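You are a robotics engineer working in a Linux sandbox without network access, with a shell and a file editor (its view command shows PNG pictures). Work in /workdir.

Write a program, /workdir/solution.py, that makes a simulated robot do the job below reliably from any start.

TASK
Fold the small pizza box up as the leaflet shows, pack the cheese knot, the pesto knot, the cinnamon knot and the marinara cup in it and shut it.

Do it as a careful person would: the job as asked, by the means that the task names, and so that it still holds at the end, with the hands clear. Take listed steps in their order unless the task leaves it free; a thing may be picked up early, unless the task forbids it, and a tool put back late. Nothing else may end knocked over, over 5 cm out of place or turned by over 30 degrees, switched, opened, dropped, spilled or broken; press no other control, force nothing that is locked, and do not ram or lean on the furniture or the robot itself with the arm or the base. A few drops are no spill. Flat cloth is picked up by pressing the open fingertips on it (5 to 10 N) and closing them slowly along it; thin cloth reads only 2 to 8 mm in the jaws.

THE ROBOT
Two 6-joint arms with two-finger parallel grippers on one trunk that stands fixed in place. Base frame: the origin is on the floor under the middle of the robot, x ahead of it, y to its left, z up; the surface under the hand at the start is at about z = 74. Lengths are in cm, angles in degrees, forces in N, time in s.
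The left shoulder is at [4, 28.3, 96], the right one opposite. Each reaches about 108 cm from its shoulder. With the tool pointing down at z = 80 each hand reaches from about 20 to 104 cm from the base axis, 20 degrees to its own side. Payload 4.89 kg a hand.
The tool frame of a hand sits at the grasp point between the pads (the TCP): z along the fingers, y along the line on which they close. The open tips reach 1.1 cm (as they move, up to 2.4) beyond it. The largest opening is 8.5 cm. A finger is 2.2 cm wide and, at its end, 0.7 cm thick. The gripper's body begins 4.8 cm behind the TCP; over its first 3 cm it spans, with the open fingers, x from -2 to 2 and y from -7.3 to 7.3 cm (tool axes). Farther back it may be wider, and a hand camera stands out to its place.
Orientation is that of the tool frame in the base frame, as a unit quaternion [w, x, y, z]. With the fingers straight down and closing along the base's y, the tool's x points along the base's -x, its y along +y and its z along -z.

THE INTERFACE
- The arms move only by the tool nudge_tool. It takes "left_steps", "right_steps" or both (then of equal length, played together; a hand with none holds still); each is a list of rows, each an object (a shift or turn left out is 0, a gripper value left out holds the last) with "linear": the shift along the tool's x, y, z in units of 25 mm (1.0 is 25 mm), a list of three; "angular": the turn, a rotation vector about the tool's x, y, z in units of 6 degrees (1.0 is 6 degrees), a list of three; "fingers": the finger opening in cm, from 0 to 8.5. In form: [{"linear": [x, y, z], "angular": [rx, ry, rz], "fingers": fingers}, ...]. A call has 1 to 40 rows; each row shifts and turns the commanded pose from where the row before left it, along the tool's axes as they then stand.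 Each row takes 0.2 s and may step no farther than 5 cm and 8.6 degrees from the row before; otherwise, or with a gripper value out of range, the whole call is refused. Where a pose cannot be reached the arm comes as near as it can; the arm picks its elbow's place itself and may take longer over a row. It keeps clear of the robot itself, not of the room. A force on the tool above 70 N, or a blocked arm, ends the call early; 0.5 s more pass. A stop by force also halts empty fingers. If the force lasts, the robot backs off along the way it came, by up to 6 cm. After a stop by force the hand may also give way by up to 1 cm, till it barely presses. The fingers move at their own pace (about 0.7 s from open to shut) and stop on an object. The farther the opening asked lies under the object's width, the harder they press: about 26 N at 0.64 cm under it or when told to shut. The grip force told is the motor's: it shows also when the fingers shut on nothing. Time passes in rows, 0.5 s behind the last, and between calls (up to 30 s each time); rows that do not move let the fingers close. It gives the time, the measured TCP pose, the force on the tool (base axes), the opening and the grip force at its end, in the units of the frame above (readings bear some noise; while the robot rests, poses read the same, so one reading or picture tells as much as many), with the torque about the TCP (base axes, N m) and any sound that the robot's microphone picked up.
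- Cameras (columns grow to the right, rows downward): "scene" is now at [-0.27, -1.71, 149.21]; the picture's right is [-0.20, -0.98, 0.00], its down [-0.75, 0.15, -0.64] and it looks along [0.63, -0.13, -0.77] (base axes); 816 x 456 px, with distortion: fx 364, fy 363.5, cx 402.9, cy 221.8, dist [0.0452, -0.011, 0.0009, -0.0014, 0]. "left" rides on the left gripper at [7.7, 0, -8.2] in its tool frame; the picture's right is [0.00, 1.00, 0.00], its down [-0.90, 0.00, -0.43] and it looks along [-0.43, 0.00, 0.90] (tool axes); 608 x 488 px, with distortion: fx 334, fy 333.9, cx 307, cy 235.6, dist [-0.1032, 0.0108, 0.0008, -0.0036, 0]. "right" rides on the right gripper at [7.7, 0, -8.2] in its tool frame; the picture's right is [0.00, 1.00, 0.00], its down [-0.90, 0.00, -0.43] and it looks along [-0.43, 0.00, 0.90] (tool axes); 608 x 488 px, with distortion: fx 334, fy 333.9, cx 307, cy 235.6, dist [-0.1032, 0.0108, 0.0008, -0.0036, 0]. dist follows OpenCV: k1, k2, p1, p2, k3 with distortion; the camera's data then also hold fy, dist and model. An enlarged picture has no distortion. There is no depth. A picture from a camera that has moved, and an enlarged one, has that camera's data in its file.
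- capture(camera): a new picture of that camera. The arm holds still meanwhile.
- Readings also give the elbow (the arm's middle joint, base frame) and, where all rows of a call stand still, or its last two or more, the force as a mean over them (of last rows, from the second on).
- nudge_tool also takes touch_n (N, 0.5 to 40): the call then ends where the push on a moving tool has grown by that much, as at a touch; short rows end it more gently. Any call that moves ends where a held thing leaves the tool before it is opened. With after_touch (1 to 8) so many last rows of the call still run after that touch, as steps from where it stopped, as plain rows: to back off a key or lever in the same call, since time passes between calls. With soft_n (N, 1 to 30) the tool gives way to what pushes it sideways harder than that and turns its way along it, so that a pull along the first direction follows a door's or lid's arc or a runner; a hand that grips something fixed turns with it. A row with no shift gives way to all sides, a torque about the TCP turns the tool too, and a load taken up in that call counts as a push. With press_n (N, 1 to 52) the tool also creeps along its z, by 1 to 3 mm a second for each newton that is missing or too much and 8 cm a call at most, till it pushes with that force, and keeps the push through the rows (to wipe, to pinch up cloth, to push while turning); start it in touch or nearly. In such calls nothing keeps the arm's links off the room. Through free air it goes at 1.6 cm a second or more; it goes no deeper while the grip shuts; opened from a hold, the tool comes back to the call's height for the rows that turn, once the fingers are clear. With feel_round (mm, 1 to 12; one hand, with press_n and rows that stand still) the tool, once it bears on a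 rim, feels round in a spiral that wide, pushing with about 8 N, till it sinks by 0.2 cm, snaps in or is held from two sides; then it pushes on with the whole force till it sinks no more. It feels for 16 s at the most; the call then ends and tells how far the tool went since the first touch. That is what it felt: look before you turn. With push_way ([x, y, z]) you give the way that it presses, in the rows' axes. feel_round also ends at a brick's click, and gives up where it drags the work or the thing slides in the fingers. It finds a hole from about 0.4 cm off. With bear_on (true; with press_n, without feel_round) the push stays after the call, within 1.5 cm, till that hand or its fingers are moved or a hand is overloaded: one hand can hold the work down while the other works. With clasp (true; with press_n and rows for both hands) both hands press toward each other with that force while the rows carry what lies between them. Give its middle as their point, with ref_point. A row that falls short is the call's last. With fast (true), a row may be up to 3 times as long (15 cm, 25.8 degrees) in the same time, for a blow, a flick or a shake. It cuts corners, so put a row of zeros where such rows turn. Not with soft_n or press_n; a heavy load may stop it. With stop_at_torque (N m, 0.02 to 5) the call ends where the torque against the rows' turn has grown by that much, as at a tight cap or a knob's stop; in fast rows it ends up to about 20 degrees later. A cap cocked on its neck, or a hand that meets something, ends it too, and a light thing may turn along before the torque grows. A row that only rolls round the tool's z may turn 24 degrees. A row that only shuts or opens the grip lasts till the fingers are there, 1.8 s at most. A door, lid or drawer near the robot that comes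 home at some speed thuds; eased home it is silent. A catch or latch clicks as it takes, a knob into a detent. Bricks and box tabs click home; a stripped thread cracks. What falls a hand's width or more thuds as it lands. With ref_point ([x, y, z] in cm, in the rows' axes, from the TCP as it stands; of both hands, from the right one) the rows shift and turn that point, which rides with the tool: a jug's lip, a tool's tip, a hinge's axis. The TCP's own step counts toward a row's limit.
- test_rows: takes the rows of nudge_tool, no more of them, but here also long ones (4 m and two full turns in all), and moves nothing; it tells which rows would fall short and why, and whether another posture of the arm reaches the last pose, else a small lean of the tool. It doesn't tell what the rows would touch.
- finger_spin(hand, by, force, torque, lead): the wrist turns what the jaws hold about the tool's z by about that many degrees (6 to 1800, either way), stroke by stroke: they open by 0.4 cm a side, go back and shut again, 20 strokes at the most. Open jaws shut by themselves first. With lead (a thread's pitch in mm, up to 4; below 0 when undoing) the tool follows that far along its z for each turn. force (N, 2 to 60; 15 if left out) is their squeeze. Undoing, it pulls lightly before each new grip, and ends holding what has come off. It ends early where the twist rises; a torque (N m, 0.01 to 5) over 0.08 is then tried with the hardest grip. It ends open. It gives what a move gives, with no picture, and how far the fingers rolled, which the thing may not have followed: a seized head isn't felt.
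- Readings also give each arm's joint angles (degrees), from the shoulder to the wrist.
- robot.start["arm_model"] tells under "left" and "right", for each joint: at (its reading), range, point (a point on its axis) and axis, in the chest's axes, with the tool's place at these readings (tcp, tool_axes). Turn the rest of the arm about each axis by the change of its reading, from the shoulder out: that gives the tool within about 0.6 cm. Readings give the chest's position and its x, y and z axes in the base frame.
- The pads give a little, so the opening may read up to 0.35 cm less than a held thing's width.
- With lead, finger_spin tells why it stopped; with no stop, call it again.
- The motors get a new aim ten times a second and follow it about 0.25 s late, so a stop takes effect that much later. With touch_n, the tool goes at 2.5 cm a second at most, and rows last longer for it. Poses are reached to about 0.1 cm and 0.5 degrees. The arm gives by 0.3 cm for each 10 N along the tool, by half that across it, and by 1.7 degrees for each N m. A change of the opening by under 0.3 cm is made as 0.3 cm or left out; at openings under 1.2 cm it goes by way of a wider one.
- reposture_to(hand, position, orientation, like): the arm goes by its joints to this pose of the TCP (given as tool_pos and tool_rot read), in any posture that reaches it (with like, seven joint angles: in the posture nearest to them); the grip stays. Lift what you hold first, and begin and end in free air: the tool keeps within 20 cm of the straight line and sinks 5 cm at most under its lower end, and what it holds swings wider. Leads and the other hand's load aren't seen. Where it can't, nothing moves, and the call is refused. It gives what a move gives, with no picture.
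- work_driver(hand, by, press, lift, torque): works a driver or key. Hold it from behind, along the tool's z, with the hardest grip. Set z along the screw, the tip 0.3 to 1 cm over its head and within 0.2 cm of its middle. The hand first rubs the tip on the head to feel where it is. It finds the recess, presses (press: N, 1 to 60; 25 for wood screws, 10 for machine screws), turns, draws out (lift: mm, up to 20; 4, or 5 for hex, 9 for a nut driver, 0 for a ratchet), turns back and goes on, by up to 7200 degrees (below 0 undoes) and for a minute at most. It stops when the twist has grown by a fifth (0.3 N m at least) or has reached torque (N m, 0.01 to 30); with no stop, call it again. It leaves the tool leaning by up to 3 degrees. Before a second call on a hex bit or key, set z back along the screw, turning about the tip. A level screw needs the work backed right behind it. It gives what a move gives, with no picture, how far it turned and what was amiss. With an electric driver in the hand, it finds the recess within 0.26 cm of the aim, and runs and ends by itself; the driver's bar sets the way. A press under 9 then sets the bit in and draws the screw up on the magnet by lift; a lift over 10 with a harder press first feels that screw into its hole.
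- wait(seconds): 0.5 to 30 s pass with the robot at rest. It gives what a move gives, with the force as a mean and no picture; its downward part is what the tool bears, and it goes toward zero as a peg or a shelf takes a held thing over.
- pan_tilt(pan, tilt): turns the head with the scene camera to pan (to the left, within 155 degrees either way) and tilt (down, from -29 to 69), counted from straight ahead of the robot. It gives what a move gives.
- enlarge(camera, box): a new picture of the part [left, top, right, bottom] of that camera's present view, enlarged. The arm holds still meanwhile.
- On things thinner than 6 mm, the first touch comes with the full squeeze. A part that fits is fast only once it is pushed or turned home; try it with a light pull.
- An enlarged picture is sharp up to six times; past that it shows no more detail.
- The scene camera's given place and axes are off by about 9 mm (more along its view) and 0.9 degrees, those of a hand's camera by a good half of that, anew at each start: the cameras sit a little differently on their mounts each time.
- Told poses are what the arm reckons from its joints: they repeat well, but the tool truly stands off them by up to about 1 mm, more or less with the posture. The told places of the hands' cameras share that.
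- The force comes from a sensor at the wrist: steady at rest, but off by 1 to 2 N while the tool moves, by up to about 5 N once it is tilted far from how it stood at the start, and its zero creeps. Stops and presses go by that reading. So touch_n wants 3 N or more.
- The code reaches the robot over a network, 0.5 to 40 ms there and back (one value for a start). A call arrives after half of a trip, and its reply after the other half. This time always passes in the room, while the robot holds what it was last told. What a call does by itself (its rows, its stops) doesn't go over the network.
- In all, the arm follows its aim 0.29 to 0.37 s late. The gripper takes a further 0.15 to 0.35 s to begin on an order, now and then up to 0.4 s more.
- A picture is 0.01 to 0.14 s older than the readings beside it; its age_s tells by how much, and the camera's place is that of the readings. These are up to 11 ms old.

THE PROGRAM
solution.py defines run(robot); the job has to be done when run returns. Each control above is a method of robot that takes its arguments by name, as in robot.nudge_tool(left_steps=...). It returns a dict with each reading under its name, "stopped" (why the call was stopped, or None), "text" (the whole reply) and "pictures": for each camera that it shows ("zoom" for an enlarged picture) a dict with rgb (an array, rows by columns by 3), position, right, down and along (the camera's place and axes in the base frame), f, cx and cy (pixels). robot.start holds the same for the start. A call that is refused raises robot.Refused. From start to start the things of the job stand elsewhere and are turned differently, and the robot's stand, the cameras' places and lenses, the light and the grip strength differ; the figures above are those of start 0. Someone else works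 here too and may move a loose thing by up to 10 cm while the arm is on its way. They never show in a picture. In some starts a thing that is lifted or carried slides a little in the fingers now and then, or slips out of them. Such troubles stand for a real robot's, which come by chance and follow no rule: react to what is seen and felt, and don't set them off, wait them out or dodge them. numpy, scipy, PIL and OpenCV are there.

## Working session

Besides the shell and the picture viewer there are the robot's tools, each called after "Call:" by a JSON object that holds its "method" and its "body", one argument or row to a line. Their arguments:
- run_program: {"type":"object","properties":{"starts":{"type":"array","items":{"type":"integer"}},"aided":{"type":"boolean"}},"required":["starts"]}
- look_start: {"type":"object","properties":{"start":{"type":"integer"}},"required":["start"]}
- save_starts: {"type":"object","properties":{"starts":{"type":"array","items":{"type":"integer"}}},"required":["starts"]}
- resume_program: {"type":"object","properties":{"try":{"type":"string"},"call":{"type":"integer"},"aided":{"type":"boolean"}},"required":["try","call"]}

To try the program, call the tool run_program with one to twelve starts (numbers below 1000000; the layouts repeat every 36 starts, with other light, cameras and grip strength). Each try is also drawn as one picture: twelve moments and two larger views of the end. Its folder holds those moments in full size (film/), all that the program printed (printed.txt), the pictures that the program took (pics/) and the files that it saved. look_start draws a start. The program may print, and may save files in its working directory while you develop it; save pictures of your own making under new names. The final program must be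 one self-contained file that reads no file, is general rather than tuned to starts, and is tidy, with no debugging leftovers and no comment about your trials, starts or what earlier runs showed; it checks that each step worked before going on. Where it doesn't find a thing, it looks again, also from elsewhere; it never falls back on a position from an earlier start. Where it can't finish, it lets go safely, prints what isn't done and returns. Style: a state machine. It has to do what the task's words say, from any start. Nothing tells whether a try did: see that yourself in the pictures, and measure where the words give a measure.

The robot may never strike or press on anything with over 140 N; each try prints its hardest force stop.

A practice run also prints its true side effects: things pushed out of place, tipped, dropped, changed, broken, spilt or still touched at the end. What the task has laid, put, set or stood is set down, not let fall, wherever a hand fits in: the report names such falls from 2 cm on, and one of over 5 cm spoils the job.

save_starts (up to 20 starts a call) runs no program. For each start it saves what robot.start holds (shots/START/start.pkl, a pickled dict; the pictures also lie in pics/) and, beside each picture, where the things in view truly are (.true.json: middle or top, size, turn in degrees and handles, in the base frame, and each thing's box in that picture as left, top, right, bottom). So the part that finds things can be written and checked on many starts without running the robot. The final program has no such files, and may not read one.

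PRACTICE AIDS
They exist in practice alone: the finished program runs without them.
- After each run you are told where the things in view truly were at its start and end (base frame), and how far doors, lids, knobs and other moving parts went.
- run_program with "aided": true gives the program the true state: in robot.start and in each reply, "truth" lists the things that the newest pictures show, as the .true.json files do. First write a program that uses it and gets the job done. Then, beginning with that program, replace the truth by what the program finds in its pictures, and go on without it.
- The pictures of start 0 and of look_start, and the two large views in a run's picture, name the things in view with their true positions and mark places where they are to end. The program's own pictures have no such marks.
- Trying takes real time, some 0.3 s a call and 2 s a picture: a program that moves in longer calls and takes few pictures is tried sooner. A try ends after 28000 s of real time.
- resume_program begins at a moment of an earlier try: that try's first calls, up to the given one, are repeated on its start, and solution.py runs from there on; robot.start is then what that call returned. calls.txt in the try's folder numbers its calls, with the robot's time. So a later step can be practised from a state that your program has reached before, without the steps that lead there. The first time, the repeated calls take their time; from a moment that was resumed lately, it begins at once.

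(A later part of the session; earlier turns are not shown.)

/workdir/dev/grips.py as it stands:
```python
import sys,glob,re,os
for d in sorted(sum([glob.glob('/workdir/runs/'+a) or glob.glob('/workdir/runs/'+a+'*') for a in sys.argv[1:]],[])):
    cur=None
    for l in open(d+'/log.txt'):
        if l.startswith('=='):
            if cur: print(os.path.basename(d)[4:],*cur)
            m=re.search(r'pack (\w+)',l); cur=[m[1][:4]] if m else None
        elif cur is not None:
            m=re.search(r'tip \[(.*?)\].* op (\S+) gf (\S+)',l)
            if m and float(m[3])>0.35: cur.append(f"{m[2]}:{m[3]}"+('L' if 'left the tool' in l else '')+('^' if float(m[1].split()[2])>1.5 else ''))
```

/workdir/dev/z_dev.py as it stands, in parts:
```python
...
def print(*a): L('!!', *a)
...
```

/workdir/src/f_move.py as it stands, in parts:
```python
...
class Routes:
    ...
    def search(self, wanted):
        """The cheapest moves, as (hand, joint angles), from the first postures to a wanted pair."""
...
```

```bash
cd /workdir; python3 dev/grips.py 050 051 | sed -E 's/start//; s/([0-9.]+:[0-9.]+\^ )(.*\^ )([0-9.]+:[0-9.]+\^)/\1\3/' | cut -c1-175 | sort -k2,2 -s
```

```text
19 chee 0.0:29.4^ 4.28:1.4^ 4.28:1.1
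20 chee 4.52:0.4 4.48:1.3 4.48:1.2 4.48:0.9 4.48:0.4^ 4.48:0.8^ 4.45:1.1
21 chee 4.71:0.8 4.65:0.9 4.65:0.8 4.65:0.6 4.56:1.4 4.56:0.4 4.56:0.5 4.5:0.4 4.43:1.1 4.43:1.5 4.43:1.7 4.43:0.6^ 4.43:1.6^ 4.43:1.0
22 chee 0.0:22.6^ 4.49:0.5^ 4.49:0.7
24 chee 0.0:20.8^ 4.48:0.7^ 4.48:0.7
26 chee 0.0:23.8^ 4.59:0.5^ 4.59:0.4
27 chee 0.0:24.5^ 4.51:1.1^ 4.51:0.9 0.0:24.0^
28 chee 4.69:0.4 4.59:0.7 4.59:0.5 4.39:1.9 4.39:1.1 4.39:1.3 4.39:0.9^ 4.39:1.1^ 4.39:1.6
32 chee 4.56:0.5 4.61:0.7 4.99:1.2L 4.45:1.2 4.45:0.5 4.45:0.9 4.45:0.4^ 4.45:0.6^ 4.4:0.9
33 chee 4.52:0.8 4.56:1.1 4.56:0.7 4.39:1.2 4.39:1.0 4.39:1.0 4.39:1.2^ 4.39:1.2^ 4.39:1.6
34 chee 4.59:0.4 4.46:1.4 4.46:1.7 4.46:1.4 4.46:0.6^ 4.46:1.5^ 4.46:2.1
35 chee 4.6:0.8 4.6:0.9 4.6:0.6 4.52:0.7 4.52:0.9 4.52:0.7 4.48:1.5 4.48:1.1 4.48:0.6 4.48:1.1^ 4.48:0.5^ 4.48:2.0L 4.48:0.9
101 chee 4.73:0.4 4.61:0.6 4.61:1.2 4.52:0.6 4.52:0.4 4.52:0.6 4.44:1.2 4.44:0.8 4.44:1.0 4.44:0.4^ 4.44:0.8^
102 chee 0.0:17.8^ 4.48:0.9^ 4.48:0.7
103 chee 0.0:21.0^ 4.52:0.6^ 4.52:0.6
74 chee 0.0:27.5^ 4.64:1.1^ 4.64:0.8
75 chee 0.0:19.0^ 4.48:1.2^
76 chee 0.0:17.3^ 4.39:0.5^ 4.39:1.0
77 chee 4.72:0.6 4.72:0.7 4.72:0.5 4.64:0.7 4.64:0.6 4.64:0.4 4.55:1.0 4.55:1.3 4.55:0.8 4.55:1.0^ 4.55:0.5^ 4.55:1.1
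79 chee 0.0:29.4^ 4.57:0.6^ 4.57:1.1
81 chee 0.0:25.9^ 4.48:0.7^ 4.48:0.5
82 chee 0.0:21.3^ 4.67:0.7^ 4.67:0.7
89 chee 0.0:22.4^ 4.39:0.7^ 4.39:0.5
95 chee 4.8:0.6 4.8:0.4 4.8:0.7 4.6:0.4L 4.6:0.6 4.6:0.8 4.55:1.0 4.55:1.2 4.55:0.5^ 4.55:0.8^ 4.55:0.7
19 cinn 4.65:0.6 4.65:1.8L 4.6:0.5 4.49:3.5 4.49:3.3 4.49:3.7 4.49:4.0^ 4.49:3.9^ 4.49:3.9
20 cinn 4.61:0.7 4.52:0.8 4.45:1.2 4.45:1.7 4.45:1.6 4.36:4.3 4.36:4.7 4.36:4.0 4.36:4.3^ 4.36:4.4^ 4.36:4.4
21 cinn 4.77:1.2 4.77:1.2 4.77:1.6 4.71:2.4 4.71:2.6 4.71:1.7 4.71:2.3^ 4.71:2.1^ 4.71:2.0
22 cinn 4.51:1.2 4.51:1.2 4.51:0.5 4.99:1.3L 4.49:2.7 4.49:2.5 4.49:2.4 4.49:2.1^ 4.49:2.1^ 4.49:2.3
24 cinn 4.76:1.1 4.76:1.2 4.76:0.9 4.68:3.0 4.68:3.6 4.68:3.2 4.68:3.1^ 4.68:3.5^ 4.68:2.5
26 cinn 4.59:0.6 4.55:0.5 4.59:2.0L 4.48:3.3 4.48:2.8 4.48:3.3 4.48:2.5^ 4.48:3.4^ 4.48:3.6
27 cinn 4.75:0.7 4.73:1.3 4.73:1.2 4.73:1.0 4.73:1.6 4.73:2.0 4.73:2.0 4.63:3.5 4.63:3.6 4.63:4.0 4.63:3.8^ 4.63:3.4^ 4.68:3.4
28 cinn 4.76:1.2 4.76:1.2 4.76:1.5 4.73:2.1 4.73:1.6 4.73:2.6 4.73:2.0^ 4.73:2.1^ 4.73:2.3
32 cinn 4.67:1.0 4.61:1.7 4.61:1.6 4.61:1.3 4.56:2.6 4.56:3.4 4.56:3.2 4.56:2.4^ 4.56:2.7^ 4.56:3.3
33 cinn 4.69:0.8 4.62:2.4 4.62:2.7 4.62:2.4 4.62:2.5^ 4.62:2.1^ 4.62:2.1
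34 cinn 4.69:1.4 4.69:1.0 4.69:1.4 5.15:1.7L 4.65:1.8 4.65:1.9 4.65:2.0 4.59:3.9 4.59:4.5 4.59:3.8 4.59:3.5^ 4.59:4.0^ 4.59:3.7
35 cinn 4.76:0.6 4.8:1.4L 4.6:0.4 4.56:1.0 4.52:2.2 4.52:2.6 4.52:1.8 4.52:1.7^ 4.52:2.4^ 4.52:1.5
101 cinn 4.55:0.6 4.47:2.6 4.47:2.4 4.47:2.7 4.47:2.4^ 4.47:2.5^ 4.47:2.4
102 cinn 4.64:0.8 4.56:0.8 4.56:2.0 4.56:1.6 4.56:1.5 4.52:3.0 4.52:2.7 4.52:3.2 4.52:2.9^ 4.48:3.7^ 4.52:3.3
103 cinn 4.68:0.9 5.5:0.5L 4.41:1.2 4.41:1.0 4.41:0.5 4.41:2.0 4.41:2.3 4.41:2.4 4.41:2.8^ 4.41:1.9^ 4.41:2.2
74 cinn 4.51:3.0L 4.51:2.3 4.51:2.5 4.51:1.7 4.51:2.2^ 4.51:2.3^ 4.51:2.2
75 cinn 4.76:0.4 4.72:1.5 4.72:1.1 4.72:1.0 4.68:3.4 4.68:2.9 4.68:2.9 4.68:2.7^ 4.68:3.0^ 4.68:2.4
76 cinn 4.75:0.7 4.72:1.9 4.72:1.6 4.72:1.9 4.63:4.3 4.63:3.4 4.63:3.9 4.63:3.9^ 4.63:3.6^ 4.63:3.9
77 cinn 4.68:1.4 4.68:1.2 4.68:0.7 4.55:0.4 4.48:3.7 4.48:3.1 4.48:3.1 4.48:3.6^ 4.48:3.8^ 4.48:3.0
79 cinn 4.68:1.0 4.61:3.4 4.61:3.3 4.61:3.0 4.61:3.4^ 4.61:3.0^ 4.61:3.1
81 cinn 4.77:0.6 4.67:1.7L 4.67:1.1 4.67:1.3 4.64:1.6 4.64:1.9 4.64:1.7 4.61:4.4 4.61:4.4 4.61:4.7 4.61:4.1^ 4.61:4.3^ 4.61:4.2
82 cinn 4.76:1.1 4.76:0.7 4.76:0.7 4.73:1.4 4.73:1.5 4.73:1.3 4.52:4.4L 4.56:1.1 4.56:0.7 4.52:1.2 4.52:1.9 4.52:2.4 4.52:1.9 4.49:2.7 4.49:2.9 4.49:2.6 4.49:2.6^ 4.49:2.6^ 4.
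89 cinn 4.56:1.2 4.56:0.7 4.56:0.8 4.51:1.7 4.51:2.2 4.51:1.6 4.68:1.6L 4.28:1.0 4.24:2.2 4.24:2.2 4.24:1.6 4.24:2.1^ 4.24:1.8^ 4.24:1.9
95 cinn 4.75:0.9 4.73:1.9 4.73:1.4 4.73:1.6 4.73:1.8 4.73:1.8 4.73:2.3 4.64:4.7 4.64:4.9 4.64:4.7
95 cinn 4.75:0.5 4.73:6.9L 4.64:5.1 4.69:5.1 4.69:4.9 4.64:4.6^ 4.64:4.7^ 4.64:4.8
19 mari 5.13:1.5 5.13:2.2 5.13:2.1 5.13:1.5^ 5.13:1.4^ 5.13:2.2
20 mari 5.17:0.5 5.89:1.9L 5.17:3.1 5.99:0.7L 5.17:10.1 5.17:3.4L 5.17:3.5 5.17:2.8^ 5.17:3.4^ 5.17:3.3
21 mari 5.12:2.4 5.12:2.1 5.12:1.3 5.12:2.0^ 5.12:2.8^ 5.12:2.3
22 mari 5.16:0.4 5.88:1.6L 5.16:2.3 5.16:2.6 5.16:2.1 5.16:3.1^ 5.16:2.1^ 5.16:2.0
24 mari 5.12:2.1 5.12:1.6 5.12:1.9 5.12:17.2 5.12:17.9 5.12:16.7 5.12:17.6^ 5.12:17.6^ 5.12:17.4
26 mari 5.14:0.5 5.85:1.7L 5.14:17.9 5.14:17.9 5.14:17.4 5.14:17.2^ 5.14:18.0^ 5.14:17.2
27 mari 5.35:1.7L 5.16:17.4 5.16:17.5 5.16:16.7 5.16:17.4^ 5.16:17.3^ 5.16:17.9
28 mari 5.17:0.7 5.17:1.7 5.17:1.4 5.17:2.1 5.17:17.5 5.17:18.1 5.17:17.9 5.17:17.7^ 5.17:18.0^ 5.17:17.5
32 mari 5.12:1.9 5.12:1.6 5.12:1.8 5.12:19.1 5.12:18.8 5.12:19.6 5.12:19.0^ 5.12:18.7^ 5.12:18.8
33 mari 5.17:1.0 5.17:2.6 5.17:1.8 5.17:2.4 5.17:1.9^ 5.17:1.3^ 5.17:1.8
34 mari 5.12:1.4 5.12:2.0 5.12:1.3 5.12:19.8 5.12:20.5 5.12:20.7 5.12:20.2^ 5.12:20.0^ 5.12:19.9
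35 mari 5.08:2.1 5.08:2.2 5.08:1.7 5.08:2.4^ 5.08:1.7^ 5.08:2.1
101 mari 5.19:0.6L 5.16:3.1 5.16:2.9 5.16:2.6 5.16:2.8^ 5.16:2.0^ 5.16:2.9
102 mari 5.12:1.5 5.12:1.3 5.12:1.5 5.12:18.4 5.12:18.7 5.12:18.5 5.12:18.4^ 5.12:17.8^ 5.12:18.4
103 mari 5.15:0.5 5.15:2.5 5.15:1.8 5.15:2.6 5.15:2.6^ 5.15:2.6^ 5.15:36.0
74 mari 5.13:0.4 5.13:2.6 5.13:3.1 5.13:2.2 5.13:2.7^ 5.13:2.8^ 5.13:2.9
75 mari 5.16:1.3 5.16:0.8 5.16:0.9 5.36:1.5L 5.16:2.0 5.16:23.5 5.2:0.8L 5.16:1.7 5.16:17.9 5.16:17.7 5.16:18.2 5.16:18.0^ 5.16:17.4^ 5.16:17.6
76 mari 5.33:0.4 5.16:1.3 5.16:1.8 5.16:1.6 5.16:2.8 5.16:2.9 5.16:3.0 5.16:2.8^ 5.16:3.2^ 5.16:3.2
77 mari 5.17:0.4 5.17:2.4 5.17:2.1 5.17:1.9 5.17:2.2^ 5.17:2.1^ 5.17:2.0
79 mari 5.15:1.8 5.15:1.9 5.15:1.5 5.15:2.8 5.15:3.2 5.15:2.8 5.15:2.9^ 5.15:3.4^ 5.15:35.9
81 mari 5.15:0.4 5.63:2.1L 5.15:3.0 5.2:2.0L 5.15:6.8L 5.15:2.7 5.15:2.6 5.15:2.4^ 5.15:2.5^ 5.15:2.8
82 mari 5.12:2.7 5.12:2.4 5.12:2.3 5.12:2.1^ 5.12:2.0^ 5.12:1.7
89 mari 5.12:0.6 5.12:3.1 5.12:2.9 5.12:2.2 5.12:3.0^ 5.12:2.9^ 5.12:2.9
95 mari 5.17:0.5 5.17:2.5 5.17:2.9L 5.17:0.5L 5.17:26.9
95 mari 5.17:0.8 5.96:2.0L 5.17:3.6 5.17:3.4 5.17:3.8 5.17:4.3^ 5.17:3.0^ 5.17:3.5
19 pest 4.76:0.6 4.76:0.5 4.6:0.4 4.53:0.7 4.53:0.8 4.53:0.4 4.49:1.9 4.49:1.1 4.49:1.7 4.49:0.9^ 4.49:1.2^ 4.49:1.6
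20 pest 4.61:0.4 4.52:0.4 4.52:0.9 4.52:0.7 4.28:0.6 4.28:0.7 4.32:0.8 4.32:1.6 4.32:0.7 4.25:1.6 4.25:1.2 4.25:2.0 4.25:1.4^ 4.25:0.9^ 4.25:1.3
21 pest 4.77:0.5 4.77:0.4 4.77:0.6 4.71:0.4 4.56:1.1 4.56:1.1 4.56:1.0^ 4.56:0.7^ 4.56:0.8
22 pest 4.72:0.6 4.63:0.9 4.63:0.7 4.63:0.7 4.56:1.1 4.56:0.9 4.56:0.8 4.56:0.9^ 4.56:0.9^ 4.56:1.3
24 pest 4.48:0.9 4.48:0.7 4.44:1.5 4.44:1.0 4.44:0.9 4.44:0.9^ 4.44:0.9^ 4.4:1.1L 4.44:0.6
26 pest 4.62:1.2 4.62:0.7 4.62:0.4 4.48:0.6 4.48:1.4 4.48:0.9 4.48:1.0^ 4.48:0.7^ 4.48:1.2
27 pest 4.92:1.9 4.61:0.8 4.56:1.2 4.56:0.5^ 4.56:0.7^ 4.56:0.6
28 pest 4.62:0.4 4.52:0.9 4.52:1.2 4.52:1.5 4.52:1.1^ 4.52:0.6^ 4.52:0.8
32 pest 4.77:0.8 4.77:0.4 4.72:1.2 4.64:0.6 4.64:0.6 4.56:0.8 4.56:0.7 4.51:0.8 4.51:1.5 4.51:1.3 4.51:0.5^ 4.51:0.9^ 4.51:0.8
33 pest 4.69:0.7 4.69:0.7 4.69:0.6 4.59:1.0 4.59:0.8 4.59:1.2 4.59:0.5^ 4.59:0.7^ 4.59:0.6
34 pest 4.55:0.7 4.55:0.5 4.55:0.6 4.52:1.2 4.49:0.6 4.49:0.7 3.76:10.9L 4.36:0.7 4.36:0.8 4.36:0.6 4.32:1.4 4.32:1.4 4.32:1.3 4.32:1.5^ 4.32:1.0^ 4.32:1.0
35 pest 4.76:0.6 4.76:0.7 4.6:0.4 4.56:1.0 4.56:0.7 4.56:0.6 4.48:0.6 4.48:1.3 4.48:1.6 4.48:1.4^ 4.48:0.6^ 4.48:1.2
101 pest 4.73:0.4 4.64:0.6 4.64:0.8 4.64:0.5 4.55:1.3 4.55:0.6 4.55:0.7 4.52:1.3 4.52:1.0 4.52:0.4 4.47:0.6^ 4.47:1.1^ 4.52:1.0
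102 pest 4.52:0.9 4.52:0.8 4.52:1.4 4.48:0.5^ 4.52:1.3^ 4.48:1.1
103 pest 4.52:0.9 4.52:1.4 4.52:0.9 4.52:0.8^ 4.52:1.2^
74 pest 4.56:1.1 4.56:0.4 4.56:0.8 4.48:0.8 4.48:0.5 4.48:0.9 4.29:0.7 4.29:1.2 4.29:1.4 4.29:0.5^ 4.29:1.3^ 4.29:1.6
75 pest 4.76:0.7 4.76:0.7 4.76:0.4 4.68:0.8 4.68:0.5 4.68:0.5 4.6:0.4 4.48:0.7 4.48:1.1 4.48:0.9 4.48:1.4^ 4.48:1.0^ 4.48:1.0
76 pest 4.6:1.0 4.63:0.6 4.44:1.3 4.44:1.2 4.44:1.4 4.44:1.1^ 4.44:1.4^ 4.44:1.3
77 pest 4.64:0.9 4.64:0.9 4.64:0.8 4.64:1.2^
77 pest 4.52:1.1 4.52:1.5 4.52:1.1 4.52:1.0^ 4.52:0.9^ 4.52:1.6
79 pest 4.72:0.4 4.64:0.9 4.64:0.5 4.64:1.2 4.64:0.8^ 4.64:0.5^ 4.64:1.4
81 pest 4.77:0.5 4.77:0.5 4.48:1.0 4.48:1.3 4.48:1.0 4.48:0.9^ 4.48:1.4^ 4.48:1.1L 4.48:0.8
82 pest 4.49:1.4 4.49:1.8 4.49:0.8 4.49:1.1^ 4.49:0.7^ 4.49:1.2
89 pest 4.63:0.7 4.63:1.1 4.56:1.2 4.56:0.9 4.56:0.6 4.56:0.9^ 4.56:1.3^ 4.56:1.1
95 pest 4.75:0.5 4.75:0.7 4.69:1.4 4.69:0.8 4.64:1.0 4.64:0.5 4.64:0.8 4.55:0.8 4.55:1.5 4.55:1.1 4.55:0.8^ 4.55:0.7^ 4.55:1.0
```

```bash
cd /workdir; cat dev/x_grip.py; tail -n 40 runs/049_start16/log.txt | cut -c1-220
```

```text
def experiment(self):
    self.views = []
    base = int(abs(self.box.pose[0]) * 10) % 3
    for k, name in enumerate(THINGS[:3]):
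        kind = 'ABC'[(k + base) % 3]
        task = self.task = Packing(name, SLOTS[k], self.places)
        place = self.places[name]
        best = (-9,)
        for hand in HANDS:
            for yaw in task.yaws(self.room, self.box):
                m = rate_poses(self.room, hand, A([[[*place, TABLE + 13], [*place, TABLE + 9]]]), A([[down(yaw)] * 2]), 6)[0][0]
                best = max(best, (min(m, 5) - abs(wrap(yaw - 180)) / 100, hand, yaw))
        _, hand, yaw = best
        self.travel({hand: Pose(A([*place, TABLE + 13]), down(yaw), 7)})
        for rep in range(10):
            if rep % 3 == 0:
                self.go(hand, [Pose(A([*self.places[name], TABLE + 13]), down(yaw), 7)], rest=2)
                self.spot(self.picture(hand))
            grip = Pose(A([*self.places[name], TABLE + 3.05]), down(yaw))
            self.go(hand, [grip], rest=1)
            L('## TRIAL', kind, name, rep)
            goal = 4.6 if k == 2 else 4.3
            try:
                if kind == 'A': self.close_softly(hand)
                elif kind == 'B':
                    for opening in np.arange(5.2, goal - 0.1, -0.3): self.stay(hand, opening)
                else: self.stay(hand, goal)
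            except Trouble as e: L('!!', e)
            L('## HELD', self.read(hand, 'opening'), self.read(hand, 'grasp_force'))
            self.go(hand, [shifted(grip, 1.5 * UP)], step=1, rest=6)
            L('## UP', self.read(hand, 'opening'), self.read(hand, 'grasp_force'))
            self.go(hand, [grip], step=0.5, rest=1)
            self.stay(hand, 6.5)
        self.rise(hand)
    self.done.update(t.name for g in self.groups for t in g)
Job.choose = experiment
([38.5, 21.2, 75.7], -86.0, [4.8, 4.6, 2.7])
wedge 4.5 ['1.4s 4.52/0.0 z79.5 F-0.3', '1.5s 4.52/0.1 z78.98 F-0.9', '1.4s 4.52/0.1 z78.52 F0.8', '1.4s 4.59/1.8 z78.19 F4.6', '2.1s 4.52/0.8 z77.45 F-0.4', '1.5s 4.52/1.2 z76.99 F-0.6']
    lift 1.6s 4.52/0.6 z79.05 F-1.0 ([38.4, 21.1, 77.8], -77.0, [4.8, 4.6, 2.7]) 1.4s 4.52/0.7 z77.02 F0.0
wedge 4.4 ['1.4s 4.39/0.0 z79.53 F0.0', '1.5s 4.39/0.1 z78.99 F-0.1', '1.4s 4.39/0.1 z78.5 F0.0', '1.4s 4.46/0.8 z78.01 F0.8', '1.4s 4.46/0.5 z77.53 F0.4', '1.5s 4.46/1.2 z77.04 F-0.1']
    lift 1.6s 4.46/0.5 z79.01 F-1.1 ([38.4, 21.1, 77.7], -77.0, [4.8, 4.6, 2.7]) 1.4s 4.46/0.9 z77.02 F0.3
wedge 4.3 ['1.4s 4.32/0.1 z79.48 F-0.6', '1.5s 4.32/0.0 z78.95 F-0.2', '1.4s 4.32/0.2 z78.57 F1.0', '1.4s 4.39/1.7 z78.22 F5.6', '1.4s 4.36/0.1 z77.5 F0.5', '1.5s 4.36/1.6 z77.07 F0.7']
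    lift 1.6s 4.36/1.1 z79.02 F-1.4 ([38.5, 21.2, 77.7], -77.0, [4.8, 4.6, 2.7]) 1.4s 4.36/1.7 z77.02 F-0.2
wedge 4.2 ['1.4s 4.22/0.1 z79.48 F0.4', '1.5s 4.22/0.0 z78.99 F0.3', '1.4s 4.29/0.4 z78.52 F0.1', '2.2s 4.32/5.4 z77.98 F1.1', '1.1s 4.22/1.7 z77.59 F1.9 L', '1.4s 4.22/1.4 z77.12 F1.3']
    lift 1.7s 4.22/1.0 z79.09 F-1.2 ([38.3, 21.0, 77.7], -77.0, [4.8, 4.6, 2.7]) 1.4s 4.22/1.3 z77.07 F0.5
    lift 1.6s 4.72/0.1 z79.12 F-0.8 ([38.4, 21.1, 75.7], -77.0, [4.8, 4.6, 2.7]) 1.5s 4.72/0.1 z77.07 F-0.1
    lift 1.7s 4.72/0.0 z79.08 F-0.2 ([38.4, 21.1, 75.7], -77.0, [4.8, 4.6, 2.7]) 1.4s 4.72/0.1 z77.1 F-0.1
close 4.7 ['1.7s 4.72/0.1', '1.7s 4.72/0.0', '1.4s 4.72/0.0', '1.7s 4.72/0.1', '1.6s 4.72/0.0', '1.7s 4.72/0.1', '1.7s 4.72/0.1', '1.6s 4.72/0.1', '1.6s 4.72/0.1', '1.4s 4.72/0.0', '1.5s 4.72/0.0', '1.7s 4.72/0.1', '1.7s
    lift 1.6s 4.65/0.0 z79.04 F-0.6 ([38.4, 21.1, 75.7], -77.0, [4.8, 4.6, 2.7]) 1.5s 4.65/0.0 z77.06 F0.2
    lift 1.6s 4.65/0.0 z79.11 F-0.8 ([38.4, 21.1, 75.7], -77.0, [4.8, 4.6, 2.7]) 1.4s 4.65/0.1 z77.12 F-0.5
close 4.6 ['1.7s 4.65/0.1', '1.6s 4.65/0.0', '1.4s 4.65/0.1', '1.7s 4.65/0.1', '1.7s 4.65/0.0', '1.6s 4.65/0.0', '1.5s 4.65/0.0', '1.7s 4.65/0.1', '1.7s 4.65/0.0', '1.5s 4.65/0.1', '1.8s 4.65/0.1', '1.7s 4.65/0.0', '1.7s
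    lift 1.6s 4.55/0.8 z79.06 F-1.0 ([38.4, 21.1, 77.7], -77.0, [4.8, 4.6, 2.7]) 1.5s 4.55/0.6 z77.06 F0.5
    lift 1.7s 4.55/0.1 z79.1 F-0.7 ([38.4, 21.2, 75.7], -77.0, [4.8, 4.6, 2.7]) 1.4s 4.55/0.0 z77.05 F0.2
close 4.55 ['1.6s 4.55/0.8', '1.7s 4.55/0.6', '1.6s 4.55/0.3', '1.6s 4.55/0.1', '1.7s 4.55/0.0', '1.7s 4.55/0.1', '1.6s 4.55/0.0', '1.7s 4.55/0.0', '1.6s 4.55/0.0', '1.8s 4.55/0.0', '1.8s 4.55/0.2', '1.6s 4.55/0.0', '1.7
    lift 1.7s 4.52/1.0 z79.04 F-0.8 ([38.4, 21.2, 77.7], -77.0, [4.8, 4.6, 2.7]) 1.4s 4.49/0.3 z77.08 F0.4
    lift 1.6s 4.52/0.8 z79.08 F-0.9 ([38.3, 21.2, 77.7], -77.0, [4.8, 4.6, 2.7]) 1.5s 4.52/0.6 z77.07 F-0.2
close 4.5 ['1.9s 4.49/0.7', '1.7s 4.52/0.6', '1.5s 4.52/1.0', '1.7s 4.55/0.8', '1.5s 4.55/0.5', '1.9s 4.55/0.0', '1.6s 4.49/0.8', '2.1s 4.52/1.2', '1.6s 4.55/1.3', '1.7s 4.55/1.2', '1.7s 4.55/0.1', '1.7s 4.55/0.0', '1.7s
    lift 1.7s 4.52/1.0 z79.09 F-0.5 ([38.4, 21.2, 77.8], -77.0, [4.8, 4.6, 2.7]) 1.4s 4.52/0.7 z77.06 F0.7
    lift 1.6s 4.52/0.7 z79.07 F-0.8 ([38.4, 21.2, 77.7], -77.0, [4.8, 4.6, 2.7]) 1.5s 4.52/0.6 z77.1 F0.1
close 4.45 ['1.7s 4.52/0.4', '1.7s 4.46/1.0', '1.7s 4.49/1.4', '1.7s 4.49/1.1', '1.7s 4.52/0.6', '1.6s 4.55/1.1', '1.7s 4.49/1.6', '1.9s 4.49/1.4', '1.7s 4.52/0.9', '1.9s 4.55/0.9', '1.6s 4.49/1.0', '1.9s 4.49/0.8', '1.7
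    lift 1.6s 4.46/1.2 z79.06 F-1.3 ([38.4, 21.1, 77.7], -77.0, [4.8, 4.6, 2.7]) 1.4s 4.46/1.1 z77.08 F-0.4
    lift 1.7s 4.22/0.5 z79.11 F-0.8 ([38.3, 21.2, 77.8], -77.0, [4.8, 4.6, 2.7]) 1.4s 4.22/1.5 z77.05 F-0.3
close 4.4 ['1.7s 4.46/1.3', '1.9s 4.29/1.0', '1.7s 4.29/1.1', '1.9s 4.29/1.4', '1.9s 4.29/1.7', '1.8s 4.29/1.5', '1.7s 4.29/0.6', '1.7s 4.29/1.8', '1.5s 4.29/1.5', '1.7s 4.39/0.8', '1.7s 4.46/0.7', '1.6s 4.46/1.0', '1.9s
```

```bash
cd /workdir; cat > dev/grips2.py <<'E'
import sys,glob,re,os
for d in sorted(sum([glob.glob('/workdir/runs/'+a) or glob.glob('/workdir/runs/'+a+'*') for a in sys.argv[1:]],[])):
    cur=None; t0=0
    for l in open(d+'/log.txt'):
        if l.startswith('=='):
            if cur and any('L' in c for c in cur): print(os.path.basename(d)[9:],*cur)
            m=re.search(r'pack (\w+)',l); cur=[m[1][:4]] if m else None
        m=re.search(r't=(\S+) . n(\d+) tip \[(.*?)\].* op (\S+) gf (\S+)',l)
        if m:
            dt=float(m[1])-t0; t0=float(m[1])
            if cur is not None and float(m[3].split()[2])<1.2 and float(m[4])<6.5 and (m[2]!='2' or 'left the' in l):
                r=re.search(r'row (\d+)',l)
                cur.append(f"{'' if m[2]=='5' else 'n'+m[2]+'/'}{dt:.1f}s/{m[4]}:{m[5]}"+('L'+r[1] if 'left the tool' in l else ''))
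E
python3 dev/grips2.py 050 051 | cut -c1-230 | head -32; grep -E '^close' runs/049_start16/log.txt | cut -c1-520 | tr -d "'" | tail -12
```

```text
19 pest 2.5s/4.83:0.1 2.5s/4.83:0.0 2.1s/4.76:0.6 2.6s/4.6:0.2L5 n1/0.9s/4.6:0.4 2.5s/4.53:0.7 2.5s/4.49:1.9 1.7s/4.49:1.6 n4/1.9s/5.75:0.1
19 cinn 2.3s/4.92:0.1 2.5s/4.81:0.0 2.5s/4.76:0.3 2.5s/4.92:0.0L5 n1/0.9s/4.65:0.6 2.2s/4.65:1.8L5 n1/0.9s/4.6:0.5 2.7s/4.65:0.1L5 n1/0.9s/4.65:0.1 2.5s/4.49:3.5 1.7s/4.49:3.9 n4/2.1s/5.84:0.0
20 pest 2.0s/4.88:0.0 2.4s/4.81:0.0 2.3s/4.68:0.1 2.6s/4.61:0.4 2.4s/4.52:0.4 2.5s/4.48:0.1L5 n1/0.8s/4.52:0.9 2.6s/4.28:0.6 2.4s/4.32:1.6 2.4s/4.25:1.6 1.6s/4.25:1.3 n4/1.7s/5.53:0.1
20 cinn 2.0s/4.84:0.1 2.1s/4.75:0.0 2.4s/4.75:0.1 2.4s/4.68:0.2 2.7s/4.55:0.0L5 n1/0.8s/4.61:0.7 2.1s/4.75:0.1L5 n1/0.8s/4.52:0.8 2.6s/4.68:0.1L5 n1/0.8s/4.45:1.2 2.4s/4.36:4.3 1.6s/4.36:4.4 n4/1.8s/5.72:0.0
20 mari 2.2s/5.24:0.1 2.4s/5.24:0.1 2.4s/5.17:0.5 2.5s/5.89:1.9L5 n1/1.5s/5.17:3.1 n2/1.5s/5.99:0.7L2 n1/1.5s/5.17:10.1 n2/1.4s/5.17:3.4L2 n1/0.8s/5.17:3.5 1.6s/5.17:3.3
21 pest 2.0s/4.93:0.1 2.2s/4.84:0.2 2.4s/4.77:0.5 2.0s/4.68:0.0L5 n1/0.8s/4.71:0.4 2.0s/4.56:1.1 1.6s/4.56:0.8 n4/1.8s/5.83:0.1
22 chee 2.4s/4.84:0.1 2.3s/4.72:0.0 2.6s/4.72:0.1 2.5s/4.68:0.5 2.5s/4.56:1.0L5 n1/1.0s/4.56:0.4 2.5s/4.49:0.9 1.7s/4.49:0.7 n4/1.9s/5.76:0.0
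22 cinn 2.3s/4.84:0.0 2.9s/4.75:0.1 2.6s/4.75:0.2 2.5s/4.63:0.0 2.5s/4.56:0.3 2.5s/4.51:1.2 2.3s/4.99:1.3L5 n1/0.9s/4.49:2.7 1.7s/4.49:2.3 n4/2.0s/5.76:0.1
22 mari 2.3s/5.24:0.1 2.5s/5.24:0.1 2.5s/5.16:0.4 2.5s/5.88:1.6L5 n1/1.0s/5.16:2.3 1.7s/5.16:2.0
24 chee 2.0s/4.91:0.0 2.5s/4.8:0.0 2.5s/4.72:0.3 2.5s/4.63:0.5 2.7s/4.61:0.3 3.1s/4.48:1.3L5 n1/0.9s/4.48:1.1 1.7s/4.48:0.7 n4/1.9s/5.75:0.0
24 pest 2.1s/4.89:0.2 2.5s/4.8:0.1 2.2s/4.68:0.1 2.5s/4.63:0.0 2.7s/4.56:0.2 2.5s/4.48:0.9 2.5s/4.44:1.5 1.8s/4.4:1.1L5 n1/0.9s/4.44:0.6 n4/1.9s/5.8:0.0
24 cinn 2.3s/4.89:0.0 2.5s/4.8:0.1 2.3s/4.76:1.1 2.6s/4.84:0.0L5 n1/1.5s/4.68:3.0 1.7s/4.68:2.5 n4/1.7s/6.03:0.0
26 chee 2.5s/4.88:0.1 2.3s/4.85:0.2 2.6s/4.77:0.3 3.0s/4.62:0.1L5 n1/0.9s/4.62:0.5 2.5s/4.59:0.6 1.7s/4.59:0.4 n4/1.9s/5.88:0.1
26 cinn 2.0s/4.85:0.0 2.5s/4.77:0.0 2.4s/4.62:0.1 2.5s/4.62:0.1 2.4s/4.59:0.6 2.5s/4.55:0.5 2.4s/4.59:2.0L5 n1/0.8s/4.48:3.3 1.7s/4.48:3.6 n4/1.8s/5.77:0.0
26 mari 2.3s/5.25:0.1 2.0s/5.14:0.5 2.5s/5.14:0.1 2.7s/5.85:1.7L5 n1/1.5s/5.99:0.0 2.3s/5.14:17.9 1.7s/5.14:17.2 n4/1.8s/6.44:0.0
27 chee 2.2s/4.85:0.1 2.5s/4.85:0.0 2.2s/4.73:0.0 2.4s/4.63:0.2 2.3s/4.61:0.7 2.4s/4.49:0.1L5 n1/0.8s/4.51:1.1 1.7s/4.51:0.9 n4/1.6s/5.81:0.1
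27 pest 2.3s/4.92:0.1 2.0s/4.8:0.0 2.4s/4.75:0.2 2.5s/4.68:0.2 2.8s/4.49:0.0L5 n1/1.6s/4.92:1.9 1.6s/4.56:0.6 n4/1.9s/5.83:0.2
27 mari 2.0s/5.33:0.0 2.4s/5.21:0.1 2.3s/5.16:0.3 2.6s/5.35:1.7L5 n1/1.5s/6.0:0.0 1.8s/5.16:17.4 1.6s/5.16:17.9 n4/1.8s/6.43:0.1
28 chee 2.6s/4.9:0.1 2.4s/4.76:0.2 2.4s/4.69:0.4 2.5s/4.69:0.1 2.4s/4.59:0.1L5 n1/0.8s/4.59:0.7 2.4s/4.39:1.9 1.6s/4.39:1.6 n4/1.6s/5.68:0.1
32 chee 2.5s/4.83:0.0 2.3s/4.72:0.0 2.5s/4.72:0.1 2.1s/4.67:0.0 2.5s/4.56:0.5 2.3s/4.48:0.2 2.5s/4.99:1.2L5 n1/1.6s/4.45:1.2 1.7s/4.4:0.9 n4/1.9s/5.73:0.1
33 chee 2.6s/4.83:0.1 2.3s/4.83:0.0 2.2s/4.76:0.1 2.5s/4.69:0.2 2.4s/4.52:0.0L5 n1/0.8s/4.56:0.3 2.7s/5.44:0.0L5 n1/0.8s/4.52:0.8 2.4s/4.39:1.2 1.7s/4.39:1.6 n4/1.8s/5.68:0.1
34 pest 2.3s/4.85:0.0 2.4s/4.79:0.0 2.3s/4.72:0.0 2.2s/4.65:0.1 2.5s/4.55:0.7 2.4s/4.52:1.2 2.6s/3.76:10.9L5 n1/0.8s/4.36:0.7 2.5s/4.32:1.4 1.7s/4.32:1.0 n4/1.8s/5.61:0.0
34 cinn 2.0s/4.92:0.0 2.1s/4.79:0.0 2.4s/4.72:0.1 2.5s/4.69:1.4 2.7s/5.15:1.7L5 n1/0.8s/4.65:1.8 2.5s/4.59:3.9 1.6s/4.59:3.7 n4/1.9s/5.97:0.0
35 chee 2.0s/4.88:0.0 2.4s/4.76:0.1 2.4s/4.72:0.3 2.4s/4.6:0.8 2.4s/4.52:0.7 2.8s/4.48:1.5 1.4s/4.48:2.0L5 n1/0.8s/4.48:0.9 n4/1.8s/5.76:0.2
35 pest 2.2s/4.84:0.1 2.3s/4.76:0.6 2.2s/4.76:0.1 2.3s/4.6:0.0L5 n1/0.8s/4.6:0.4 2.2s/4.56:1.0 2.4s/4.48:0.6 1.6s/4.48:1.2 n4/1.7s/5.76:0.0
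35 cinn 2.2s/4.84:0.0 2.4s/4.76:0.3 2.4s/4.76:0.6 2.6s/4.8:1.4L5 n1/0.8s/4.6:0.4 2.2s/4.56:1.0 2.4s/4.52:2.2 1.6s/4.52:1.5 n4/1.8s/5.8:0.0
101 mari 2.3s/5.25:0.1 2.6s/5.25:0.1 2.5s/5.16:0.0 2.3s/5.19:0.6L5 n1/1.6s/5.16:3.1 1.7s/5.16:2.9
102 chee 2.0s/4.88:0.1 2.5s/4.8:0.1 2.5s/4.72:0.8 2.3s/4.64:0.2 2.5s/4.6:0.6 3.2s/4.44:0.1L5 n1/0.9s/4.48:1.2 1.7s/4.48:0.7 n4/1.9s/5.76:0.1
103 cinn 2.0s/4.91:0.0 2.0s/4.84:0.0 2.4s/4.72:0.1 2.4s/4.68:0.9 2.6s/5.5:0.5L5 n1/0.8s/4.52:0.0 2.4s/4.45:0.3 2.3s/4.41:1.2 2.4s/4.41:2.0 1.6s/4.41:2.2 n4/1.8s/5.77:0.0
74 cinn 2.1s/4.83:0.2 2.1s/4.75:0.0 2.3s/4.75:0.0 2.5s/4.64:0.1 2.7s/4.59:0.3 2.5s/4.51:3.0L5 n1/0.9s/4.51:2.3 1.7s/4.51:2.2 n4/1.9s/5.81:0.0
75 chee 2.5s/4.92:0.1 2.2s/4.8:0.0 2.6s/4.76:0.7 3.4s/4.68:0.0L5 n1/0.9s/4.68:1.5 2.5s/4.56:0.8 2.5s/4.48:1.2 1.7s/4.48:0.3 n4/1.9s/5.76:0.0
75 pest 2.5s/4.84:0.0 2.5s/4.84:0.0 2.5s/4.76:0.7 2.5s/4.68:0.0L5 n1/0.9s/4.68:0.8 2.7s/5.48:0.0L5 n1/1.6s/4.6:0.4 2.5s/4.48:0.7 1.6s/4.48:1.0 n4/1.9s/5.76:0.1
close 4.7 [1.7s 4.72/0.1, 1.7s 4.72/0.0, 1.4s 4.72/0.0, 1.7s 4.72/0.1, 1.6s 4.72/0.0, 1.7s 4.72/0.1, 1.7s 4.72/0.1, 1.6s 4.72/0.1, 1.6s 4.72/0.1, 1.4s 4.72/0.0, 1.5s 4.72/0.0, 1.7s 4.72/0.1, 1.7s 4.72/0.0, 1.7s 4.72/0.0]
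close 4.6 [1.7s 4.65/0.1, 1.6s 4.65/0.0, 1.4s 4.65/0.1, 1.7s 4.65/0.1, 1.7s 4.65/0.0, 1.6s 4.65/0.0, 1.5s 4.65/0.0, 1.7s 4.65/0.1, 1.7s 4.65/0.0, 1.5s 4.65/0.1, 1.8s 4.65/0.1, 1.7s 4.65/0.0, 1.7s 4.65/0.0, 1.9s 4.65/0.1]
close 4.55 [1.6s 4.55/0.8, 1.7s 4.55/0.6, 1.6s 4.55/0.3, 1.6s 4.55/0.1, 1.7s 4.55/0.0, 1.7s 4.55/0.1, 1.6s 4.55/0.0, 1.7s 4.55/0.0, 1.6s 4.55/0.0, 1.8s 4.55/0.0, 1.8s 4.55/0.2, 1.6s 4.55/0.0, 1.7s 4.55/0.2, 1.7s 4.55/0.0]
close 4.5 [1.9s 4.49/0.7, 1.7s 4.52/0.6, 1.5s 4.52/1.0, 1.7s 4.55/0.8, 1.5s 4.55/0.5, 1.9s 4.55/0.0, 1.6s 4.49/0.8, 2.1s 4.52/1.2, 1.6s 4.55/1.3, 1.7s 4.55/1.2, 1.7s 4.55/0.1, 1.7s 4.55/0.0, 1.7s 4.49/1.1, 1.6s 4.52/0.7]
close 4.45 [1.7s 4.52/0.4, 1.7s 4.46/1.0, 1.7s 4.49/1.4, 1.7s 4.49/1.1, 1.7s 4.52/0.6, 1.6s 4.55/1.1, 1.7s 4.49/1.6, 1.9s 4.49/1.4, 1.7s 4.52/0.9, 1.9s 4.55/0.9, 1.6s 4.49/1.0, 1.9s 4.49/0.8, 1.7s 4.52/0.7, 1.7s 4.52/0.8]
close 4.4 [1.7s 4.46/1.3, 1.9s 4.29/1.0, 1.7s 4.29/1.1, 1.9s 4.29/1.4, 1.9s 4.29/1.7, 1.8s 4.29/1.5, 1.7s 4.29/0.6, 1.7s 4.29/1.8, 1.5s 4.29/1.5, 1.7s 4.39/0.8, 1.7s 4.46/0.7, 1.6s 4.46/1.0, 1.9s 4.22/1.7, 1.8s 4.22/1.0]
```

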